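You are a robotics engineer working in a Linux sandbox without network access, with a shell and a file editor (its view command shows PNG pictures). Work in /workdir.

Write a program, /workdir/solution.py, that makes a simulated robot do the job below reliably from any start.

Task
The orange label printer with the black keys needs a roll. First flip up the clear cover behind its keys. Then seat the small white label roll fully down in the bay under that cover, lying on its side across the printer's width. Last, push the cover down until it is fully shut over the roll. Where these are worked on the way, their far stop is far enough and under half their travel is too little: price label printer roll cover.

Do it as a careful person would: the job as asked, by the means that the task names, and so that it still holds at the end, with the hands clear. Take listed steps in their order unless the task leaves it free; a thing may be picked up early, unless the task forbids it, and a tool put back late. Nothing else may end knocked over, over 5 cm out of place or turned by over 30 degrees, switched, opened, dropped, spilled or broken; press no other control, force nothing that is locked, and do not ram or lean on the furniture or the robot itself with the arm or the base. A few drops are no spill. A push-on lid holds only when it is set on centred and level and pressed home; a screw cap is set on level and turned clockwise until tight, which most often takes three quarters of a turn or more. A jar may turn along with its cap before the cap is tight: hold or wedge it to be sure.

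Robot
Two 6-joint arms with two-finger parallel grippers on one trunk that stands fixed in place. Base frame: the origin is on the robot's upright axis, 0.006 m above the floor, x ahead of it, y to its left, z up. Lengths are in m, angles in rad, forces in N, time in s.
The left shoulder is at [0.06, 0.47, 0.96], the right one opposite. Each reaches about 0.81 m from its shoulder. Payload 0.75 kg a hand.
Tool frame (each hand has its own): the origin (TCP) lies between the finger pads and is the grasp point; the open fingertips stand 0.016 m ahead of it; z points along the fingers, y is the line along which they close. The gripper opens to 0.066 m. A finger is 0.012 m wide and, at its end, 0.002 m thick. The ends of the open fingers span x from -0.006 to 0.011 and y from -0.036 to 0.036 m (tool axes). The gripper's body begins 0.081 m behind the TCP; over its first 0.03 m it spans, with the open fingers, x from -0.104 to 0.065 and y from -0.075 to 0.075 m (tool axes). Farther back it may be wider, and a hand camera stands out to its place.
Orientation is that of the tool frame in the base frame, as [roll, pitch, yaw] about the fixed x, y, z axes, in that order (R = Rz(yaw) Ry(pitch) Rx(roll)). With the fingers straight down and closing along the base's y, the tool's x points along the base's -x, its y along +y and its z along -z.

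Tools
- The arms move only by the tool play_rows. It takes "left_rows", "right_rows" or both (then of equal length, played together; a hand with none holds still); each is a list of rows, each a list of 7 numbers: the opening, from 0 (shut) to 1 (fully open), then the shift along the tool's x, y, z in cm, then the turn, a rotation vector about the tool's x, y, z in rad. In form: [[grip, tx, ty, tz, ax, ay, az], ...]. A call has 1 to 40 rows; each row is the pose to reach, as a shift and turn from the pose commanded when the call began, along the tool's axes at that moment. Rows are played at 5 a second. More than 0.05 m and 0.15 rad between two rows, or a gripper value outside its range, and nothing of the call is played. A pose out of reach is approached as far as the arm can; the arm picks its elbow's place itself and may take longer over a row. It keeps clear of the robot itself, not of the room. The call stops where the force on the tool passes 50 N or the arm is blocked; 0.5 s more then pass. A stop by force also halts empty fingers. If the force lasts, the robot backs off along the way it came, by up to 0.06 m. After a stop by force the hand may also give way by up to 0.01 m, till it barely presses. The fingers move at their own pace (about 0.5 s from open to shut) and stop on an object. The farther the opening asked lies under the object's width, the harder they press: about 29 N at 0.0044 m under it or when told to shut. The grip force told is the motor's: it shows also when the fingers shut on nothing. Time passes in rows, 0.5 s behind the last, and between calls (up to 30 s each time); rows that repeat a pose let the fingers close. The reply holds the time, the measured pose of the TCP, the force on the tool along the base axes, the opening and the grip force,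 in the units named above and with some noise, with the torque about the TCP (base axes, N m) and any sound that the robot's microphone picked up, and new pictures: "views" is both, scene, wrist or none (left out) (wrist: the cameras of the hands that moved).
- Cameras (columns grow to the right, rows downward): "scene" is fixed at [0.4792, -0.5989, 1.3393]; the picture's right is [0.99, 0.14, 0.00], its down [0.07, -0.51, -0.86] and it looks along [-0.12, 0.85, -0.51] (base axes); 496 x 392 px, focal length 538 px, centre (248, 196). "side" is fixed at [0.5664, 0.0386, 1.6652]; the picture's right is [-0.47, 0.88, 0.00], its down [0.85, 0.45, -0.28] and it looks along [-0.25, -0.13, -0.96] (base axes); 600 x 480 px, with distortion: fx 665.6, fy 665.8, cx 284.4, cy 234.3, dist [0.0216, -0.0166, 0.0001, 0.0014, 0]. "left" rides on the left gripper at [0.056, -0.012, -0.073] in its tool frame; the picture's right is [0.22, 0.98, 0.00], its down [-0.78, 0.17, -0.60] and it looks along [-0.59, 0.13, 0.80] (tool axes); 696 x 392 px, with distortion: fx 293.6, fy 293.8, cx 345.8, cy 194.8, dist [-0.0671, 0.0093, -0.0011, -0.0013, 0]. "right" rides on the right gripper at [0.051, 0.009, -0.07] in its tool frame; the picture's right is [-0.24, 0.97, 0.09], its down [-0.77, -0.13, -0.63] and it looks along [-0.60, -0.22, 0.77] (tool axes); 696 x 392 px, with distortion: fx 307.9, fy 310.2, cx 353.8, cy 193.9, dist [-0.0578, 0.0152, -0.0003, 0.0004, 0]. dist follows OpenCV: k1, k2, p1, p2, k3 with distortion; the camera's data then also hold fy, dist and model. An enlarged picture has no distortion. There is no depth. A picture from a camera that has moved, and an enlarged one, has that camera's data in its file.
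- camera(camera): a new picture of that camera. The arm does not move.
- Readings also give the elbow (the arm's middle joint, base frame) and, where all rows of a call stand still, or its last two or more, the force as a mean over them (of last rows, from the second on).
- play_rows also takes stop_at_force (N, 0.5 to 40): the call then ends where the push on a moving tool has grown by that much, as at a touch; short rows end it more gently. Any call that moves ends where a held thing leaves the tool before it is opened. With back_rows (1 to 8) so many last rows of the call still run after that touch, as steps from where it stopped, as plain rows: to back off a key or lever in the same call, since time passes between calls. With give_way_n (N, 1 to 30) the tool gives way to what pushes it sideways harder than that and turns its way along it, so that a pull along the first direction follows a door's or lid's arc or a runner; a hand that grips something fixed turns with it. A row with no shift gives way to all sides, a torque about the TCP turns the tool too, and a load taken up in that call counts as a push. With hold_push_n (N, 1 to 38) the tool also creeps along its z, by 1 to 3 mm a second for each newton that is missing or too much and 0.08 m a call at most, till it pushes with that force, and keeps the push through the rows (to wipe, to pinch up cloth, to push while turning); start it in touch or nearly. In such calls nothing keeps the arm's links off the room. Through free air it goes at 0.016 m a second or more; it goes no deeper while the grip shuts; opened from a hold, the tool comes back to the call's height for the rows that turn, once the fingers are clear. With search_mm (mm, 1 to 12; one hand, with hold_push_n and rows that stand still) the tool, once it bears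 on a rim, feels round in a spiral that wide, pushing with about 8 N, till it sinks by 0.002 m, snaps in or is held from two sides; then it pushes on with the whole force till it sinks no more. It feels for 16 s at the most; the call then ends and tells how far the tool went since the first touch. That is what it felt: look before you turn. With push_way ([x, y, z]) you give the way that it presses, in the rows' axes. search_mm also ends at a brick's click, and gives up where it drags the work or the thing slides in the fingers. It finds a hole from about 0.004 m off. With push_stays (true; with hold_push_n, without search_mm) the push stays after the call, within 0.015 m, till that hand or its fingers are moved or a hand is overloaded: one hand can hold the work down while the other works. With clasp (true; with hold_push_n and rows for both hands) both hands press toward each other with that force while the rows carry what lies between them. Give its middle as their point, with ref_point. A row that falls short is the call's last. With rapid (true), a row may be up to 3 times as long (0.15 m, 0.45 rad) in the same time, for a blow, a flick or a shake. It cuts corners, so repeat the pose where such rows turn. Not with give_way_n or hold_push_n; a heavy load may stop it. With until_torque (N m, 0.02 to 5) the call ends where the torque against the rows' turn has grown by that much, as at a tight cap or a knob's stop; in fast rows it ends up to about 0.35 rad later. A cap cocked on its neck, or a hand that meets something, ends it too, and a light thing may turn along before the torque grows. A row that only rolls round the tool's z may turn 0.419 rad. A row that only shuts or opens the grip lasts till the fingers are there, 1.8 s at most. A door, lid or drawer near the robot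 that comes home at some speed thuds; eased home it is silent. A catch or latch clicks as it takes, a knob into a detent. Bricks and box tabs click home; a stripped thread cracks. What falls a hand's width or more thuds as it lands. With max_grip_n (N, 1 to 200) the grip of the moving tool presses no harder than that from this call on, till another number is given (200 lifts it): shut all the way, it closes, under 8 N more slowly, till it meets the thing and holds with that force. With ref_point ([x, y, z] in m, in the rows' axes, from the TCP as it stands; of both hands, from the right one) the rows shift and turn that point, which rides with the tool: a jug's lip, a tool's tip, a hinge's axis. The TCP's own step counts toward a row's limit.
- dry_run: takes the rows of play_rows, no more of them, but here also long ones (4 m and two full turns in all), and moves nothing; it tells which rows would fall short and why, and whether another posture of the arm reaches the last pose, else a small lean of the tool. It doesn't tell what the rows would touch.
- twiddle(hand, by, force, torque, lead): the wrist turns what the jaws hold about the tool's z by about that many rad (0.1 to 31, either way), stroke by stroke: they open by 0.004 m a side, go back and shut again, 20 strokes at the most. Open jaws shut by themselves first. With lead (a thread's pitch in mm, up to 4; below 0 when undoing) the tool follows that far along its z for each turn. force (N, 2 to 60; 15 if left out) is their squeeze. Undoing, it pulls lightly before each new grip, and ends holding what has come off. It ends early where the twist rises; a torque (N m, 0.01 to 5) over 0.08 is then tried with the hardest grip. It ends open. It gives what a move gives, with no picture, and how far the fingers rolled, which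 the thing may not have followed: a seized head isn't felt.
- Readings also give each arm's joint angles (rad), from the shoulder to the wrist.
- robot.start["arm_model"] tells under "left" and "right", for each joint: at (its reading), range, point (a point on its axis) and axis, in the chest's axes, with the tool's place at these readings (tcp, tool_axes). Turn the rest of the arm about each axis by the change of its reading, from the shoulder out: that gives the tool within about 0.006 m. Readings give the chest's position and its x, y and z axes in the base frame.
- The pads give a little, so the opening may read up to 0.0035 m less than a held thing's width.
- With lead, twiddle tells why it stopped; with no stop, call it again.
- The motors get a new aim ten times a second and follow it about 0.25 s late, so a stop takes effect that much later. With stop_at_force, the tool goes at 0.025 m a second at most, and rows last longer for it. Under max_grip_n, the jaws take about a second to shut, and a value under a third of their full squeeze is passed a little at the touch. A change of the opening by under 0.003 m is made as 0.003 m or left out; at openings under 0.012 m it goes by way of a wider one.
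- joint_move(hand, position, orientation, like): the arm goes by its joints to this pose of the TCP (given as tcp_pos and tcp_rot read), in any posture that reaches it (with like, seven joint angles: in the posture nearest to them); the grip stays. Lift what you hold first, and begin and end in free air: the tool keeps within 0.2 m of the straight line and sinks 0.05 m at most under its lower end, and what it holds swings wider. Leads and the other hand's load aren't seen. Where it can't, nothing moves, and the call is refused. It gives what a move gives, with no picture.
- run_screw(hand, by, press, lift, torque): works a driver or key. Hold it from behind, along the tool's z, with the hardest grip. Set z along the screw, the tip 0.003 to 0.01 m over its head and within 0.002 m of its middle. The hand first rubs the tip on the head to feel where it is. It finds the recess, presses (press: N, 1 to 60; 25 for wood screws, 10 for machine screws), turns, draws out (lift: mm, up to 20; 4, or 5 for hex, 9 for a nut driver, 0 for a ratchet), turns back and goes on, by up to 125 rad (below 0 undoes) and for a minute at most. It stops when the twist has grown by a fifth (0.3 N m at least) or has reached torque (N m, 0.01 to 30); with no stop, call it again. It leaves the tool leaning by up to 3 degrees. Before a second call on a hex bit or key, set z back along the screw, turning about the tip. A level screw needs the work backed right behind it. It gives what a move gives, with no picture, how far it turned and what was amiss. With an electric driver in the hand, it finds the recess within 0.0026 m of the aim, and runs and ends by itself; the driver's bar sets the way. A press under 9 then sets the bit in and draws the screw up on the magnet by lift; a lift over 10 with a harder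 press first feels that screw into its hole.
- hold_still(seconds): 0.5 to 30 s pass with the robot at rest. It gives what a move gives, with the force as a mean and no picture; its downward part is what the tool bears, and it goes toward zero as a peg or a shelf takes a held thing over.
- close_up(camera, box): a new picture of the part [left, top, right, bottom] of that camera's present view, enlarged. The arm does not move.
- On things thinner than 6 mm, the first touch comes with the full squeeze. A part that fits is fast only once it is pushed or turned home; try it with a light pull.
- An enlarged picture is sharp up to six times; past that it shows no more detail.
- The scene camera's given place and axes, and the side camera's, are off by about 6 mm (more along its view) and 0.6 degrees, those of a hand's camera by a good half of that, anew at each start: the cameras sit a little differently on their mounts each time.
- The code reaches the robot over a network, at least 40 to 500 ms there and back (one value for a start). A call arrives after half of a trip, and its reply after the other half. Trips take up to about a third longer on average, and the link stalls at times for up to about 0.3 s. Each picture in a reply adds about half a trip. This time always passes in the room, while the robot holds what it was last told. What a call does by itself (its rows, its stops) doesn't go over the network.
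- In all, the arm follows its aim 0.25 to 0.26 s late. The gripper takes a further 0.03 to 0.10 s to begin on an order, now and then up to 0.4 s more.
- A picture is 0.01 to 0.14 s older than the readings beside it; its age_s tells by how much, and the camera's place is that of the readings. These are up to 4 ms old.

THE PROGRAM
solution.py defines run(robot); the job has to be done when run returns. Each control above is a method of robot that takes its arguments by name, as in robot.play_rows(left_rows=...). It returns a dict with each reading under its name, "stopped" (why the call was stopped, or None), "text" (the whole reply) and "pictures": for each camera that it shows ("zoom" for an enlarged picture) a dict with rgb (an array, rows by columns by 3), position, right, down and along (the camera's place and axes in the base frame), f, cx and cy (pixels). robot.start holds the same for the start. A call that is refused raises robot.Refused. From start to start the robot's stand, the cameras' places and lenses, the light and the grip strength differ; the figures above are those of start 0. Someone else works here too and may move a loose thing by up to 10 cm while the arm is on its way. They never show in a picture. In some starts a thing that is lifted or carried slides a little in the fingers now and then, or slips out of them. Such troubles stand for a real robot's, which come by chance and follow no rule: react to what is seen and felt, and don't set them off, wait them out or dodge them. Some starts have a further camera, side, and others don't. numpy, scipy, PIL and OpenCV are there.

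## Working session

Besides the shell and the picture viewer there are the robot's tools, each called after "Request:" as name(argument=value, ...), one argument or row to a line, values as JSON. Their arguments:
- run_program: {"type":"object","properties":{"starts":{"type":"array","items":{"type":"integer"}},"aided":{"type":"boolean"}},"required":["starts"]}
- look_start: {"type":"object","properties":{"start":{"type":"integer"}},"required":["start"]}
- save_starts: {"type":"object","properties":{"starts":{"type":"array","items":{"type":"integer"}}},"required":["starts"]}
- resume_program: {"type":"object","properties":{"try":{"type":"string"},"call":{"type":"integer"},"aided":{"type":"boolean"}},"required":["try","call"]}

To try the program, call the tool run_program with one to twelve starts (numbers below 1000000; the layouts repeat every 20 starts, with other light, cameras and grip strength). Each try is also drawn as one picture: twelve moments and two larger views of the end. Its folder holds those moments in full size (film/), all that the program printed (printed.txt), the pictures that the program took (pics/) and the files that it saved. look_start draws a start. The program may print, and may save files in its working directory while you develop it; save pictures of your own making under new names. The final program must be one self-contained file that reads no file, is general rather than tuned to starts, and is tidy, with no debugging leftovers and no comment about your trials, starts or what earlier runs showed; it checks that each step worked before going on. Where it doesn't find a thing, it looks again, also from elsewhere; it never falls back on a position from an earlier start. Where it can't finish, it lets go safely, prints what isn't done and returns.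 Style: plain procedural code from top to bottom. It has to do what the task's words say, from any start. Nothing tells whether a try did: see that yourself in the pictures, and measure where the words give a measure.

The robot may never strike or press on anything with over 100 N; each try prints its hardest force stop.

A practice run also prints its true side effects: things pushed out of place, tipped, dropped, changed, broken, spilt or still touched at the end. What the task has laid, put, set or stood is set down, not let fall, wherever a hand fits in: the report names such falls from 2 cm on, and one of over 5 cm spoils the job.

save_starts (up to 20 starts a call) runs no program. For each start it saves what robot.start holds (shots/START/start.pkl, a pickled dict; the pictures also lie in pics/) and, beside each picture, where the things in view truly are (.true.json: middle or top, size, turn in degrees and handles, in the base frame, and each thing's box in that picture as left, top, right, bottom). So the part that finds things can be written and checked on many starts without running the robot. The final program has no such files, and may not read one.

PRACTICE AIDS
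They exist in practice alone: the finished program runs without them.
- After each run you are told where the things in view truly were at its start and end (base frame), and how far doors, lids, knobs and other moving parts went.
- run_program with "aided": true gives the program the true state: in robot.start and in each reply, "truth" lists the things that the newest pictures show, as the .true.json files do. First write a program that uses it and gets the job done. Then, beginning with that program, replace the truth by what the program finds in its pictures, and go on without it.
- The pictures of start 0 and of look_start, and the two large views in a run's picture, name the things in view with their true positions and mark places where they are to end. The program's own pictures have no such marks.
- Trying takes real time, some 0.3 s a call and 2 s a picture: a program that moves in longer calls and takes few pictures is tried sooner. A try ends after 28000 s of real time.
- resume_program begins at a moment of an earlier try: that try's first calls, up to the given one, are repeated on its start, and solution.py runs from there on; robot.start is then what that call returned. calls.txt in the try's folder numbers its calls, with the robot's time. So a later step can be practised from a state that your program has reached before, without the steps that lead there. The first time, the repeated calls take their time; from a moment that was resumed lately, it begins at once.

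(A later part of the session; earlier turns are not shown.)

Request:
run_program(
  starts=[600,621,643,669,690,711],
)

```text
start 600: the program ran to its end; ended at 209 s after 92 calls; force stops 0; side effects: none; picture: runs/016_start600/film.png
truly, at the start (base frame, m): price label printer roll cover middle [0.515, -0.057, 0.868], turned to -0.0 degrees (shut 0.0, open 90.0); label roll middle [0.492, 0.083, 0.807], turned -87.0 degrees; label printer's roll bay top [0.519, -0.057, 0.844], turned -87.0 degrees; price label printer print key middle [0.383, -0.098, 0.821], slid to -0.0 (shut 0.0, open 0.002); price label printer nine key middle [0.403, -0.097, 0.826], slid to -0.0 (shut 0.0, open 0.002); price label printer six key middle [0.423, -0.096, 0.831], slid to -0.0 (shut 0.0, open 0.002); price label printer zero key middle [0.381, -0.064, 0.821], slid to -0.0 (shut 0.0, open 0.002); price label printer three key middle [0.443, -0.095, 0.836], slid to -0.0 (shut 0.0, open 0.002); price label printer eight key middle [0.401, -0.063, 0.826], slid to -0.0 (shut 0.0, open 0.002); price label printer five key middle [0.421, -0.062, 0.831], slid to -0.0 (shut 0.0, open 0.002); price label printer two key middle [0.441, -0.061, 0.836], slid to -0.0 (shut 0.0, open 0.002); price label printer clear key middle [0.38, -0.03, 0.821], slid to -0.0 (shut 0.0, open 0.002); price label printer seven key middle [0.4, -0.029, 0.826], slid to -0.0 (shut 0.0, open 0.002); price label printer four key middle [0.42, -0.028, 0.831], slid to -0.0 (shut 0.0, open 0.002); price label printer one key middle [0.44, -0.027, 0.836], slid to -0.0 (shut 0.0, open 0.002); price label printer middle [0.464, -0.06, 0.821], turned -87.0 degrees
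truly, at the end (base frame, m): price label printer roll cover middle [0.526, -0.068, 0.868], turned to -0.0 degrees (shut 0.0, open 90.0); label roll middle [0.531, -0.067, 0.858], turned 4.0 degrees; label printer's roll bay top [0.53, -0.068, 0.844], turned -87.0 degrees; price label printer six key middle [0.434, -0.108, 0.831], slid to -0.0 (shut 0.0, open 0.002); price label printer three key middle [0.454, -0.107, 0.836], slid to -0.0 (shut 0.0, open 0.002); price label printer one key middle [0.45, -0.039, 0.836], slid to -0.0 (shut 0.0, open 0.002); price label printer four key middle [0.43, -0.04, 0.831], slid to -0.0 (shut 0.0, open 0.002); price label printer nine key middle [0.415, -0.109, 0.826], slid to -0.0 (shut 0.0, open 0.002); price label printer seven key middle [0.41, -0.041, 0.826], slid to -0.0 (shut 0.0, open 0.002); price label printer print key middle [0.395, -0.11, 0.821], slid to -0.0 (shut 0.0, open 0.002); price label printer clear key middle [0.39, -0.042, 0.821], slid to -0.0 (shut 0.0, open 0.002); price label printer five key middle [0.432, -0.074, 0.831], slid to -0.0 (shut 0.0, open 0.002); price label printer two key middle [0.452, -0.073, 0.836], slid to -0.0 (shut 0.0, open 0.002); price label printer eight key middle [0.412, -0.075, 0.826], slid to -0.0 (shut 0.0, open 0.002); price label printer zero key middle [0.393, -0.076, 0.821], slid to -0.0 (shut 0.0, open 0.002); price label printer middle [0.475, -0.071, 0.821], turned -87.0 degrees
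truly, parts that move: price label printer roll cover turns from 0 (shut) to 90 (open) degrees: -0 at the start, -0 to 90 on the way, -0 at the end; price label printer print key slides from 0 (shut) to 2 (open) mm: -0 at the start, -0 to -0 on the way, -0 at the end; price label printer nine key slides from 0 (shut) to 2 (open) mm: -0 at the start, -0 to -0 on the way, -0 at the end; price label printer six key slides from 0 (shut) to 2 (open) mm: -0 at the start, -0 to -0 on the way, -0 at the end; price label printer zero key slides from 0 (shut) to 2 (open) mm: -0 at the start, -0 to -0 on the way, -0 at the end; price label printer three key slides from 0 (shut) to 2 (open) mm: -0 at the start, -0 to -0 on the way, -0 at the end; price label printer eight key slides from 0 (shut) to 2 (open) mm: -0 at the start, -0 to -0 on the way, -0 at the end; price label printer five key slides from 0 (shut) to 2 (open) mm: -0 at the start, -0 to -0 on the way, -0 at the end
Done: the roll lies in its bay and the cover is shut.

start 621: the program ran to its end; ended at 191 s after 88 calls; force stops 0; side effects: none; picture: runs/016_start621/film.png
truly, at the start (base frame, m): price label printer roll cover middle [0.474, -0.037, 0.878], turned to -0.0 degrees (shut 0.0, open 90.0); label roll middle [0.444, 0.102, 0.818], turned -84.0 degrees; label printer's roll bay top [0.479, -0.036, 0.854], turned -84.0 degrees; price label printer six key middle [0.385, -0.08, 0.841], slid to -0.0 (shut 0.0, open 0.002); price label printer nine key middle [0.365, -0.082, 0.837], slid to -0.0 (shut 0.0, open 0.002); price label printer three key middle [0.405, -0.078, 0.846], slid to -0.0 (shut 0.0, open 0.002); price label printer print key middle [0.345, -0.084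, 0.832], slid to -0.0 (shut 0.0, open 0.002); price label printer five key middle [0.381, -0.046, 0.841], slid to -0.0 (shut 0.0, open 0.002); price label printer eight key middle [0.361, -0.048, 0.837], slid to -0.0 (shut 0.0, open 0.002); price label printer two key middle [0.401, -0.044, 0.846], slid to -0.0 (shut 0.0, open 0.002); price label printer zero key middle [0.341, -0.05, 0.832], slid to -0.0 (shut 0.0, open 0.002); price label printer four key middle [0.378, -0.012, 0.841], slid to -0.0 (shut 0.0, open 0.002); price label printer seven key middle [0.358, -0.015, 0.837], slid to -0.0 (shut 0.0, open 0.002); price label printer one key middle [0.398, -0.01, 0.846], slid to -0.0 (shut 0.0, open 0.002); price label printer clear key middle [0.338, -0.017, 0.832], slid to -0.0 (shut 0.0, open 0.002); price label printer middle [0.424, -0.042, 0.832], turned -84.0 degrees
truly, at the end (base frame, m): price label printer roll cover middle [0.471, -0.041, 0.878], turned to -0.0 degrees (shut 0.0, open 90.0); label roll middle [0.476, -0.04, 0.868], turned 6.0 degrees; label printer's roll bay top [0.475, -0.041, 0.854], turned -84.0 degrees; price label printer three key middle [0.401, -0.083, 0.846], slid to -0.0 (shut 0.0, open 0.002); price label printer six key middle [0.381, -0.085, 0.841], slid to -0.0 (shut 0.0, open 0.002); price label printer nine key middle [0.361, -0.087, 0.837], slid to -0.0 (shut 0.0, open 0.002); price label printer one key middle [0.394, -0.015, 0.846], slid to -0.0 (shut 0.0, open 0.002); price label printer four key middle [0.374, -0.017, 0.841], slid to -0.0 (shut 0.0, open 0.002); price label printer print key middle [0.341, -0.089, 0.832], slid to -0.0 (shut 0.0, open 0.002); price label printer seven key middle [0.354, -0.019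, 0.837], slid to -0.0 (shut 0.0, open 0.002); price label printer clear key middle [0.334, -0.022, 0.832], slid to -0.0 (shut 0.0, open 0.002); price label printer two key middle [0.397, -0.049, 0.846], slid to -0.0 (shut 0.0, open 0.002); price label printer five key middle [0.377, -0.051, 0.841], slid to -0.0 (shut 0.0, open 0.002); price label printer eight key middle [0.358, -0.053, 0.837], slid to -0.0 (shut 0.0, open 0.002); price label printer zero key middle [0.338, -0.055, 0.832], slid to -0.0 (shut 0.0, open 0.002); price label printer middle [0.42, -0.047, 0.832], turned -84.0 degrees
truly, parts that move: price label printer roll cover turns from 0 (shut) to 90 (open) degrees: -0 at the start, -0 to 89.3 on the way, -0 at the end; price label printer six key slides from 0 (shut) to 2 (open) mm: -0 at the start, -0 to -0 on the way, -0 at the end; price label printer nine key slides from 0 (shut) to 2 (open) mm: -0 at the start, -0 to -0 on the way, -0 at the end; price label printer three key slides from 0 (shut) to 2 (open) mm: -0 at the start, -0 to -0 on the way, -0 at the end; price label printer print key slides from 0 (shut) to 2 (open) mm: -0 at the start, -0 to -0 on the way, -0 at the end; price label printer five key slides from 0 (shut) to 2 (open) mm: -0 at the start, -0 to -0 on the way, -0 at the end; price label printer eight key slides from 0 (shut) to 2 (open) mm: -0 at the start, -0 to -0 on the way, -0 at the end; price label printer two key slides from 0 (shut) to 2 (open) mm: -0 at the start, -0 to -0 on the way, -0 at the end
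Done: the roll lies in its bay and the cover is shut.

start 643: the program ran to its end; ended at 170 s after 85 calls; force stops 0; side effects: none; picture: runs/016_start643/film.png
truly, at the start (base frame, m): price label printer roll cover middle [0.518, -0.008, 0.864], turned to -0.0 degrees (shut 0.0, open 90.0); label roll middle [0.488, 0.131, 0.804], turned -84.0 degrees; label printer's roll bay top [0.522, -0.007, 0.84], turned -85.0 degrees; price label printer print key middle [0.388, -0.054, 0.818], slid to -0.0 (shut 0.0, open 0.002); price label printer nine key middle [0.408, -0.052, 0.822], slid to -0.0 (shut 0.0, open 0.002); price label printer six key middle [0.428, -0.051, 0.827], slid to -0.0 (shut 0.0, open 0.002); price label printer three key middle [0.448, -0.049, 0.832], slid to -0.0 (shut 0.0, open 0.002); price label printer zero key middle [0.385, -0.021, 0.818], slid to -0.0 (shut 0.0, open 0.002); price label printer eight key middle [0.404, -0.019, 0.822], slid to -0.0 (shut 0.0, open 0.002); price label printer five key middle [0.424, -0.017, 0.827], slid to -0.0 (shut 0.0, open 0.002); price label printer two key middle [0.444, -0.015, 0.832], slid to -0.0 (shut 0.0, open 0.002); price label printer clear key middle [0.381, 0.013, 0.818], slid to -0.0 (shut 0.0, open 0.002); price label printer seven key middle [0.401, 0.015, 0.822], slid to -0.0 (shut 0.0, open 0.002); price label printer four key middle [0.421, 0.017, 0.827], slid to -0.0 (shut 0.0, open 0.002); price label printer one key middle [0.441, 0.019, 0.832], slid to -0.0 (shut 0.0, open 0.002); price label printer middle [0.467, -0.013, 0.818], turned -85.0 degrees
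truly, at the end (base frame, m): price label printer roll cover middle [0.52, -0.009, 0.864], turned to -0.0 degrees (shut 0.0, open 90.0); label roll middle [0.524, -0.008, 0.854], turned 5.0 degrees; label printer's roll bay top [0.524, -0.009, 0.84], turned -84.0 degrees; price label printer six key middle [0.43, -0.052, 0.827], slid to -0.0 (shut 0.0, open 0.002); price label printer three key middle [0.45, -0.05, 0.832], slid to -0.0 (shut 0.0, open 0.002); price label printer four key middle [0.423, 0.015, 0.827], slid to -0.0 (shut 0.0, open 0.002); price label printer nine key middle [0.41, -0.054, 0.822], slid to -0.0 (shut 0.0, open 0.002); price label printer one key middle [0.443, 0.017, 0.832], slid to -0.0 (shut 0.0, open 0.002); price label printer seven key middle [0.403, 0.013, 0.822], slid to -0.0 (shut 0.0, open 0.002); price label printer print key middle [0.39, -0.056, 0.818], slid to -0.0 (shut 0.0, open 0.002); price label printer clear key middle [0.383, 0.012, 0.818], slid to -0.0 (shut 0.0, open 0.002); price label printer five key middle [0.427, -0.018, 0.827], slid to -0.0 (shut 0.0, open 0.002); price label printer two key middle [0.446, -0.017, 0.832], slid to -0.0 (shut 0.0, open 0.002); price label printer eight key middle [0.407, -0.02, 0.822], slid to -0.0 (shut 0.0, open 0.002); price label printer zero key middle [0.387, -0.022, 0.818], slid to -0.0 (shut 0.0, open 0.002); price label printer middle [0.469, -0.014, 0.818], turned -84.0 degrees
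truly, parts that move: price label printer roll cover turns from 0 (shut) to 90 (open) degrees: -0 at the start, -0 to 90 on the way, -0 at the end; price label printer print key slides from 0 (shut) to 2 (open) mm: -0 at the start, -0 to -0 on the way, -0 at the end; price label printer nine key slides from 0 (shut) to 2 (open) mm: -0 at the start, -0 to -0 on the way, -0 at the end; price label printer six key slides from 0 (shut) to 2 (open) mm: -0 at the start, -0 to -0 on the way, -0 at the end; price label printer three key slides from 0 (shut) to 2 (open) mm: -0 at the start, -0 to -0 on the way, -0 at the end; price label printer zero key slides from 0 (shut) to 2 (open) mm: -0 at the start, -0 to -0 on the way, -0 at the end; price label printer eight key slides from 0 (shut) to 2 (open) mm: -0 at the start, -0 to -0 on the way, -0 at the end; price label printer five key slides from 0 (shut) to 2 (open) mm: -0 at the start, -0 to -0 on the way, -0 at the end
Done: the roll lies in its bay and the cover is shut.

start 669: the program ran to its end; ended at 146 s after 83 calls; force stops 0; side effects: none; picture: runs/016_start669/film.png
truly, at the start (base frame, m): price label printer roll cover middle [0.476, -0.102, 0.881], turned to -0.0 degrees (shut 0.0, open 90.0); label roll middle [0.469, 0.04, 0.821], turned -94.0 degrees; label printer's roll bay top [0.48, -0.102, 0.858], turned -94.0 degrees; price label printer clear key middle [0.344, -0.059, 0.835], slid to -0.0 (shut 0.0, open 0.002); price label printer seven key middle [0.364, -0.061, 0.84], slid to -0.0 (shut 0.0, open 0.002); price label printer four key middle [0.384, -0.062, 0.844], slid to -0.0 (shut 0.0, open 0.002); price label printer one key middle [0.404, -0.063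, 0.849], slid to -0.0 (shut 0.0, open 0.002); price label printer zero key middle [0.342, -0.093, 0.835], slid to -0.0 (shut 0.0, open 0.002); price label printer eight key middle [0.362, -0.094, 0.84], slid to -0.0 (shut 0.0, open 0.002); price label printer five key middle [0.382, -0.096, 0.844], slid to -0.0 (shut 0.0, open 0.002); price label printer two key middle [0.402, -0.097, 0.849], slid to -0.0 (shut 0.0, open 0.002); price label printer six key middle [0.38, -0.13, 0.844], slid to -0.0 (shut 0.0, open 0.002); price label printer nine key middle [0.36, -0.128, 0.84], slid to -0.0 (shut 0.0, open 0.002); price label printer three key middle [0.4, -0.131, 0.849], slid to -0.0 (shut 0.0, open 0.002); price label printer print key middle [0.34, -0.127, 0.835], slid to -0.0 (shut 0.0, open 0.002); price label printer middle [0.425, -0.099, 0.835], turned -94.0 degrees
truly, at the end (base frame, m): price label printer roll cover middle [0.476, -0.102, 0.881], turned to -0.0 degrees (shut 0.0, open 90.0); label roll middle [0.482, -0.104, 0.871], turned -4.0 degrees; label printer's roll bay top [0.481, -0.103, 0.858], turned -94.0 degrees; price label printer six key middle [0.381, -0.13, 0.844], slid to -0.0 (shut 0.0, open 0.002); price label printer three key middle [0.401, -0.132, 0.849], slid to -0.0 (shut 0.0, open 0.002); price label printer nine key middle [0.361, -0.129, 0.84], slid to -0.0 (shut 0.0, open 0.002); price label printer four key middle [0.385, -0.062, 0.844], slid to -0.0 (shut 0.0, open 0.002); price label printer one key middle [0.405, -0.064, 0.849], slid to -0.0 (shut 0.0, open 0.002); price label printer print key middle [0.341, -0.128, 0.835], slid to -0.0 (shut 0.0, open 0.002); price label printer seven key middle [0.365, -0.061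, 0.84], slid to -0.0 (shut 0.0, open 0.002); price label printer clear key middle [0.345, -0.06, 0.835], slid to -0.0 (shut 0.0, open 0.002); price label printer five key middle [0.383, -0.096, 0.844], slid to -0.0 (shut 0.0, open 0.002); price label printer two key middle [0.403, -0.098, 0.849], slid to -0.0 (shut 0.0, open 0.002); price label printer eight key middle [0.363, -0.095, 0.84], slid to -0.0 (shut 0.0, open 0.002); price label printer zero key middle [0.343, -0.094, 0.835], slid to -0.0 (shut 0.0, open 0.002); price label printer middle [0.426, -0.099, 0.835], turned -94.0 degrees
truly, parts that move: price label printer roll cover turns from 0 (shut) to 90 (open) degrees: -0 at the start, -0 to 89.2 on the way, -0 at the end; price label printer clear key slides from 0 (shut) to 2 (open) mm: -0 at the start, -0 to -0 on the way, -0 at the end; price label printer seven key slides from 0 (shut) to 2 (open) mm: -0 at the start, -0 to -0 on the way, -0 at the end; price label printer four key slides from 0 (shut) to 2 (open) mm: -0 at the start, -0 to -0 on the way, -0 at the end; price label printer one key slides from 0 (shut) to 2 (open) mm: -0 at the start, -0 to -0 on the way, -0 at the end; price label printer zero key slides from 0 (shut) to 2 (open) mm: -0 at the start, -0 to -0 on the way, -0 at the end; price label printer eight key slides from 0 (shut) to 2 (open) mm: -0 at the start, -0 to -0 on the way, -0 at the end; price label printer five key slides from 0 (shut) to 2 (open) mm: -0 at the start, -0 to -0 on the way, -0 at the end
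Done: the roll lies in its bay and the cover is shut.

start 690: the program ran to its end; ended at 153 s after 83 calls; force stops 0; side effects: none; picture: runs/016_start690/film.png
truly, at the start (base frame, m): price label printer roll cover middle [0.472, -0.051, 0.874], turned to -0.0 degrees (shut 0.0, open 90.0); label roll middle [0.471, 0.091, 0.814], turned -96.0 degrees; label printer's roll bay top [0.477, -0.051, 0.85], turned -96.0 degrees; price label printer six key middle [0.376, -0.075, 0.837], slid to -0.0 (shut 0.0, open 0.002); price label printer three key middle [0.395, -0.077, 0.842], slid to -0.0 (shut 0.0, open 0.002); price label printer nine key middle [0.356, -0.073, 0.833], slid to -0.0 (shut 0.0, open 0.002); price label printer print key middle [0.336, -0.07, 0.828], slid to -0.0 (shut 0.0, open 0.002); price label printer five key middle [0.379, -0.041, 0.837], slid to -0.0 (shut 0.0, open 0.002); price label printer two key middle [0.399, -0.043, 0.842], slid to -0.0 (shut 0.0, open 0.002); price label printer eight key middle [0.359, -0.039, 0.833], slid to -0.0 (shut 0.0, open 0.002); price label printer zero key middle [0.339, -0.037, 0.828], slid to -0.0 (shut 0.0, open 0.002); price label printer four key middle [0.383, -0.007, 0.837], slid to -0.0 (shut 0.0, open 0.002); price label printer one key middle [0.403, -0.009, 0.842], slid to -0.0 (shut 0.0, open 0.002); price label printer seven key middle [0.363, -0.005, 0.833], slid to -0.0 (shut 0.0, open 0.002); price label printer clear key middle [0.343, -0.003, 0.828], slid to -0.0 (shut 0.0, open 0.002); price label printer middle [0.422, -0.045, 0.828], turned -96.0 degrees
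truly, at the end (base frame, m): price label printer roll cover middle [0.472, -0.051, 0.874], turned to -0.0 degrees (shut 0.0, open 90.0); label roll middle [0.476, -0.05, 0.864], turned -6.0 degrees; label printer's roll bay top [0.477, -0.051, 0.85], turned -96.0 degrees; price label printer four key middle [0.383, -0.007, 0.837], slid to -0.0 (shut 0.0, open 0.002); price label printer six key middle [0.376, -0.075, 0.837], slid to -0.0 (shut 0.0, open 0.002); price label printer one key middle [0.403, -0.009, 0.842], slid to -0.0 (shut 0.0, open 0.002); price label printer three key middle [0.395, -0.077, 0.842], slid to -0.0 (shut 0.0, open 0.002); price label printer seven key middle [0.363, -0.005, 0.833], slid to -0.0 (shut 0.0, open 0.002); price label printer nine key middle [0.356, -0.073, 0.833], slid to -0.0 (shut 0.0, open 0.002); price label printer clear key middle [0.343, -0.003, 0.828], slid to -0.0 (shut 0.0, open 0.002); price label printer print key middle [0.336, -0.071, 0.828], slid to -0.0 (shut 0.0, open 0.002); price label printer five key middle [0.379, -0.041, 0.837], slid to -0.0 (shut 0.0, open 0.002); price label printer two key middle [0.399, -0.043, 0.842], slid to -0.0 (shut 0.0, open 0.002); price label printer eight key middle [0.359, -0.039, 0.833], slid to -0.0 (shut 0.0, open 0.002); price label printer zero key middle [0.339, -0.037, 0.828], slid to -0.0 (shut 0.0, open 0.002); price label printer middle [0.422, -0.045, 0.828], turned -96.0 degrees
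truly, parts that move: price label printer roll cover turns from 0 (shut) to 90 (open) degrees: -0 at the start, -0 to 89.2 on the way, -0 at the end; price label printer six key slides from 0 (shut) to 2 (open) mm: -0 at the start, -0 to -0 on the way, -0 at the end; price label printer three key slides from 0 (shut) to 2 (open) mm: -0 at the start, -0 to -0 on the way, -0 at the end; price label printer nine key slides from 0 (shut) to 2 (open) mm: -0 at the start, -0 to -0 on the way, -0 at the end; price label printer print key slides from 0 (shut) to 2 (open) mm: -0 at the start, -0 to -0 on the way, -0 at the end; price label printer five key slides from 0 (shut) to 2 (open) mm: -0 at the start, -0 to -0 on the way, -0 at the end; price label printer two key slides from 0 (shut) to 2 (open) mm: -0 at the start, -0 to -0 on the way, -0 at the end; price label printer eight key slides from 0 (shut) to 2 (open) mm: -0 at the start, -0 to -0 on the way, -0 at the end
Done: the roll lies in its bay and the cover is shut.

start 711: the program ran to its end; ended at 155 s after 81 calls; force stops 0; side effects: none; picture: runs/016_start711/film.png
truly, at the start (base frame, m): price label printer roll cover middle [0.45, 0.005, 0.875], turned to -0.0 degrees (shut 0.0, open 90.0); label roll middle [0.43, 0.146, 0.815], turned -88.0 degrees; label printer's roll bay top [0.454, 0.006, 0.851], turned -88.0 degrees; price label printer three key middle [0.377, -0.031, 0.843], slid to -0.0 (shut 0.0, open 0.002); price label printer six key middle [0.357, -0.031, 0.838], slid to -0.0 (shut 0.0, open 0.002); price label printer nine key middle [0.337, -0.032, 0.833], slid to -0.0 (shut 0.0, open 0.002); price label printer print key middle [0.317, -0.033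, 0.829], slid to -0.0 (shut 0.0, open 0.002); price label printer two key middle [0.376, 0.003, 0.843], slid to -0.0 (shut 0.0, open 0.002); price label printer five key middle [0.356, 0.003, 0.838], slid to -0.0 (shut 0.0, open 0.002); price label printer eight key middle [0.336, 0.002, 0.833], slid to -0.0 (shut 0.0, open 0.002); price label printer zero key middle [0.316, 0.001, 0.829], slid to -0.0 (shut 0.0, open 0.002); price label printer one key middle [0.375, 0.037, 0.843], slid to -0.0 (shut 0.0, open 0.002); price label printer four key middle [0.355, 0.037, 0.838], slid to -0.0 (shut 0.0, open 0.002); price label printer seven key middle [0.335, 0.036, 0.833], slid to -0.0 (shut 0.0, open 0.002); price label printer middle [0.399, 0.004, 0.829], turned -88.0 degrees; price label printer clear key middle [0.315, 0.035, 0.829], slid to -0.0 (shut 0.0, open 0.002)
truly, at the end (base frame, m): price label printer roll cover middle [0.449, 0.006, 0.875], turned to -0.0 degrees (shut 0.0, open 90.0); label roll middle [0.452, 0.008, 0.865], turned 2.0 degrees; label printer's roll bay top [0.453, 0.006, 0.851], turned -88.0 degrees; price label printer four key middle [0.354, 0.037, 0.838], slid to -0.0 (shut 0.0, open 0.002); price label printer one key middle [0.374, 0.038, 0.843], slid to -0.0 (shut 0.0, open 0.002); price label printer seven key middle [0.334, 0.036, 0.833], slid to -0.0 (shut 0.0, open 0.002); price label printer six key middle [0.356, -0.031, 0.838], slid to -0.0 (shut 0.0, open 0.002); price label printer three key middle [0.376, -0.03, 0.843], slid to -0.0 (shut 0.0, open 0.002); price label printer nine key middle [0.337, -0.032, 0.833], slid to -0.0 (shut 0.0, open 0.002); price label printer clear key middle [0.314, 0.035, 0.829],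 slid to -0.0 (shut 0.0, open 0.002); price label printer print key middle [0.317, -0.033, 0.829], slid to -0.0 (shut 0.0, open 0.002); price label printer five key middle [0.355, 0.003, 0.838], slid to -0.0 (shut 0.0, open 0.002); price label printer two key middle [0.375, 0.004, 0.843], slid to -0.0 (shut 0.0, open 0.002); price label printer eight key middle [0.335, 0.002, 0.833], slid to -0.0 (shut 0.0, open 0.002); price label printer zero key middle [0.315, 0.001, 0.829], slid to -0.0 (shut 0.0, open 0.002); price label printer middle [0.398, 0.004, 0.829], turned -88.0 degrees
truly, parts that move: price label printer roll cover turns from 0 (shut) to 90 (open) degrees: -0 at the start, -0 to 89.4 on the way, -0 at the end; price label printer three key slides from 0 (shut) to 2 (open) mm: -0 at the start, -0 to -0 on the way, -0 at the end; price label printer six key slides from 0 (shut) to 2 (open) mm: -0 at the start, -0 to -0 on the way, -0 at the end; price label printer nine key slides from 0 (shut) to 2 (open) mm: -0 at the start, -0 to -0 on the way, -0 at the end; price label printer print key slides from 0 (shut) to 2 (open) mm: -0 at the start, -0 to -0 on the way, -0 at the end; price label printer two key slides from 0 (shut) to 2 (open) mm: -0 at the start, -0 to -0 on the way, -0 at the end; price label printer five key slides from 0 (shut) to 2 (open) mm: -0 at the start, -0 to -0 on the way, -0 at the end; price label printer eight key slides from 0 (shut) to 2 (open) mm: -0 at the start, -0 to -0 on the way, -0 at the end
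Done: the roll lies in its bay and the cover is shut.
```

```bash
cd /workdir && cat runs/016_start600/out.txt | cut -c1-170 | sed -n 10,60p; for d in runs/016_start*; do echo $d; grep -E "SETBACK|>>|MOVED|held|rolls" $d/out.txt | cut -c1-150; done
```

```text
 11 approac/m r (-2 -17 110) err (-0.3 1.4 -0.5) -+---+ (-5 -5 -7 -19 4 14) F (-10 -10 3) 0.066
 12   sight r 103 0.9 e (0.4 0.2 -0.5) (0 -0.3 0.2)  1 (-4 3 -1 46 -42 -6) (470 -53 792) 3.5
 13 unlatch/m r (22 -9 101) err (-0.5 -1.3 -1.2) -+---- (-2 -4 -14 -5 3 -4) F (-11 -11 4) 0.066
 14 approac/m l (2 152 119) err (0.6 2 -0.5) -+++-- (-4 -3 0 15 -4 -12) F (3 -1 7) 0
 15   sight l 301 0.82 e (-6.1 -3.2 -3.9) (0.1 0.9 -0.8)  5 (-23 4 -7 13 49 9) (468 -53 794) 3.8
 16 approac/m l (-1 85 79) err (-2.4 0.2 -2.7) ++-+-- (1 -5 -15 4 -2 -2) F (-11 11 4) 0
 17   sight l 255 0.72 e (-0.8 0.2 -0.1) (0.1 0.3 -0.1)  1 (-22 1 -2 12 49 13) (467 -53 793) 3.9
 18 approac/m l (1 42 69) err (-0.2 -0.2 0.7) ++-+-- (1 -3 -9 20 -4 -20) F (-12 12 4) 0
 19   sight l 217 0.67 e (-0.4 0.3 0.4) (-0.1 0.1 -0.2)  1 (-22 0 -2 12 50 13) (467 -54 794) 4
 20 unlatch/m l (1 16 52) err (-0.1 0.1 0.9) ++---+ (1 -2 -9 5 -5 -6) F (-4 6 7) 0
 21 unlatch/p l (5 16 52) err (3.5 -0.1 0.3) 000000 (-9 50 23 -44 -46 0) F (2 -5 16) 0
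 22 unlatch/m r (33 -2 103) err (-2 0.9 -3.1) ---+-- (-5 -43 -16 9 5 -10) F (-4 -2 -10) 0.066
 24 unlatch/p r (38 -7 108) err (4.7 -4.8 4.4) 000000 (-6 -19 -13 -8 55 -1) F (0 2 -8) 0.0661
 26 unlatch/p r (49 -13 130) err (10.4 -5.9 21.1) 000000 (-9 -29 -20 -13 84 -1) F (-2 0 -9) 0.066
 28 unlatch/m r (60 -4 141) err (0 -0.6 -2.8) ---+-- (-4 -45 -13 -7 -2 -1) F (-4 -3 -9) 0.066
 30 unlatch/m l (-79 161 198) err (0.8 0.6 -2.5) +---++ (3 -40 -18 -6 12 3) F (3 -2 -8) 0
 31 unlatch/m r (-46 -75 191) err (1 -1.6 2.5) +-++++ (4 -34 5 -5 7 3) F (10 11 -5) 0.066
 32 approac/m r (-81 -161 200) err (-0.6 -1.2 -0.2) ---+++ (-5 -32 -17 7 7 -3) F (0 1 -10) 0.066
 33   sight r 369 1 e (-10.3 10.6 2.6) (0.4 0.1 1.6) MOVED 2 (0 -4 3 49 -43 -8) (478 -62 793) 2.4
 33 tab 27.6 0.93 1
 34 approac/m r (-41 -10 100) err (-0.5 -0.2 0) ++---+ (1 -7 -9 -8 -11 7) F (-10 -15 0) 0.066
 35   sight r 184 0.92 e (-0.9 0.2 -0.9) (-0.2 -0.1 -0.1)  1 (0 -2 2 47 -43 -8) (479 -62 793) 2.5
 36 grip right 0 0
 37 swing_c/m r (5 -12 65) err (1.8 -1.8 -1) -+---+ (-1 -8 -12 0 -5 -1) F (-12 -13 2) 0
 38 swing_c/m r (95 -9 103) err (-1 0.3 -1) -+---+ (-4 -7 -14 -3 -4 1) F (-14 -13 3) 0
 40 swing_c/m r (15 -11 136) err (-0.4 -2 -8) +-++++ (4 -44 1 -2 5 0) F (13 15 -5) 0
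 41 approac/m r (-80 -160 204) err (0 -0.1 3.9) --+++- (-3 -34 6 2 2 2) F (13 10 2) 0.066
 42   sight r 362 1 e (-2.7 -1 1) (0.2 0 -1.1)  13 (0 -6 4 50 -40 -8) (479 -61 794) 3
 42 tab 85.9 0.95 1
 43 approac/m r (-41 -10 101) err (-1 -0.1 0.8) ++---+ (4 -4 -13 -13 -7 13) F (-10 -15 1) 0.066
 44   sight r 191 0.95 e (-2.6 0.8 -0.8) (0 -0.3 -0.4)  6 (2 -4 2 49 -40 -5) (481 -61 793) 3.1
 45 grip right 0 0
 46 swing_c/m r (42 -9 99) err (-0.4 0 -0.8) -+---+ (-4 -7 -10 -11 -11 9) F (-12 -13 2) 0
 47 swing_c/m r (100 -8 103) err (-1.3 1 -1) -+---+ (-5 -5 -17 -5 -4 0) F (-11 -10 4) 0
 49 swing_c/m r (20 -8 138) err (-0.9 0.7 -5.8) +-++++ (2 -47 9 -11 -2 5) F (14 14 -4) 0
 50 approac/m r (-81 -163 202) err (-1.3 -3 2) --+++- (-4 -32 0 6 -1 -4) F (14 10 4) 0.066
 51   sight r 348 1 e (-0.6 -0.5 0.5) (0.1 0 -0.9)  6 (1 -6 4 51 -39 -4) (481 -61 794) 3.5
 51 tab 91 0.93 1
 52 approac/m l (-82 160 201) err (-1.5 0 0.5) -+-++- (-2 -4 -13 4 2 -5) F (-12 14 -6) 0.066
 53   sight l 325 0.96 e (-0.7 -1.4 4.7) (-0.7 -0.1 -0.8)  7 (-24 -9 3 16 47 8) (481 -61 794) 3.7
 53 rolls ((1 (19 152 14) 0) (1 (19 152 14) 0) (0.43 (110 -139 14) -39))
 53 plan 3.025 left 0.3081 (42 0)
 54 pick_ro/m l (-16 152 154) err (-0.5 -0.1 -0.2) ++---+ (1 -4 -14 -4 -5 5) F (-10 15 0) 0.066
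 55 pick_ro/m l (-15 152 71) err (-0.3 0.7 -1.1) -++--+ (-3 -5 0 -1 -7 0) F (1 -3 5) 0.066
 56   roll 1 (-0.3 3.7 1.8) (18.7 155.5 15.5) (0 2.4 1.3)
 57 pick_ro/m l (1 154 37) err (-0.6 -0.9 -0.6) +++--+ (2 -7 5 -12 -7 8) F (2 -2 5) 0.044
 58   roll 1 (1.5 0.2 -0.6) (20.2 155.7 14.9) (0 1.8 1.6)
 59 grip left 0.044 0.044
 60 pick_ro/m l (9 156 25) err (-0.1 0.5 -0.3) +++--+ (2 -5 -1 -4 -3 1) F (2 -3 5) 0.044
 61 settle/m l (25 156 10) err (0.8 0.2 1.4) -+---- (-2 -2 -16 -2 -1 -6) F (-9 12 6) 0.044
 62   roll 0.78 (1.6 -0.1 -0.3) (21.8 155.6 14.5) (0 1.4 1.5)
runs/016_start600
 33   sight r 369 1 e (-10.3 10.6 2.6) (0.4 0.1 1.6) MOVED 2 (0 -4 3 49 -43 -8) (478 -62 793) 2.4
 53 rolls ((1 (19 152 14) 0) (1 (19 152 14) 0) (0.43 (110 -139 14) -39))
 65   held (0.9 0 11.7) (-0.736 0.001 0.677) 0.0254
 70   held (3.8 -0.2 13.4) (-0.755 0.002 0.656) 0.0254
 77 rolls ((0.97 (54 1 64) -90) (0.97 (54 1 64) -90) (0.45 (94 -54 13) -90))
 88    >> heard: click
runs/016_start621
 46 rolls ((1 (32 142 14) 1) (1 (32 142 14) 1) (0.43 (-1 14 58) -90))
 60   held (-0.2 -0.1 10.4) (-0.842 0.001 0.539) 0.0254
 65   held (1 0 11.5) (-0.84 0.002 0.542) 0.0254
 72 rolls ((1 (54 1 63) -90) (1 (54 1 63) -90) (0.5 (102 -59 13) -91))
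 84    >> heard: click
 88   sight r 320 1 e (4.2 4.5 0.4) (0 0.2 0.4) MOVED 0 (-16 -3 5 16 40 -33) (416 -50 804) 5.3
runs/016_start643
 44 rolls ((1 (32 143 14) 1) (1 (32 143 14) 1) (0.45 (109 -124 13) -11))
 58   held (0.4 -0.1 10.7) (-0.737 0.001 0.676) 0.0255
 63   held (0.4 0 10.8) (-0.74 0.001 0.673) 0.0255
 70 rolls ((1 (53 1 64) -91) (1 (53 1 64) -90) (0.42 (96 -60 13) -90))
 81    >> heard: click
runs/016_start669
 44 rolls ((1 (34 141 14) 1) (1 (34 141 14) 1) (0.42 (-2 15 59) -90))
 56   held (1.4 0 12.5) (-0.73 0 0.683) 0.0255
 61   held (1.4 0 12.6) (-0.736 0.001 0.677) 0.0255
 68 rolls ((0.98 (55 0 64) -91) (0.62 (55 -8 64) -91) (0.5 (105 -62 13) 88))
 79    >> heard: click
runs/016_start690
 44 rolls ((1 (34 141 14) 1) (1 (34 141 14) 1) (1 (34 141 14) 1))
 56   held (-0.4 0 11.4) (-0.735 0.001 0.679) 0.0255
 61   held (-0.4 0 11.4) (-0.739 0.001 0.674) 0.0255
 68 rolls ((0.93 (54 1 64) -91) (0.58 (54 -14 63) -91) (0.4 (-2 15 59) -90))
 79    >> heard: click
runs/016_start711
 44 rolls ((1 (34 141 14) 1) (1 (34 141 14) 1) (0.48 (164 -99 14) -25))
 56   held (1.2 0.1 10.7) (-0.841 0 0.541) 0.0255
 61   held (1.1 0.2 11) (-0.847 0 0.532) 0.0255
 68 rolls ((1 (53 2 64) -91) (1 (53 2 64) -91) (0.45 (102 -56 14) -91))
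 77    >> heard: click
```

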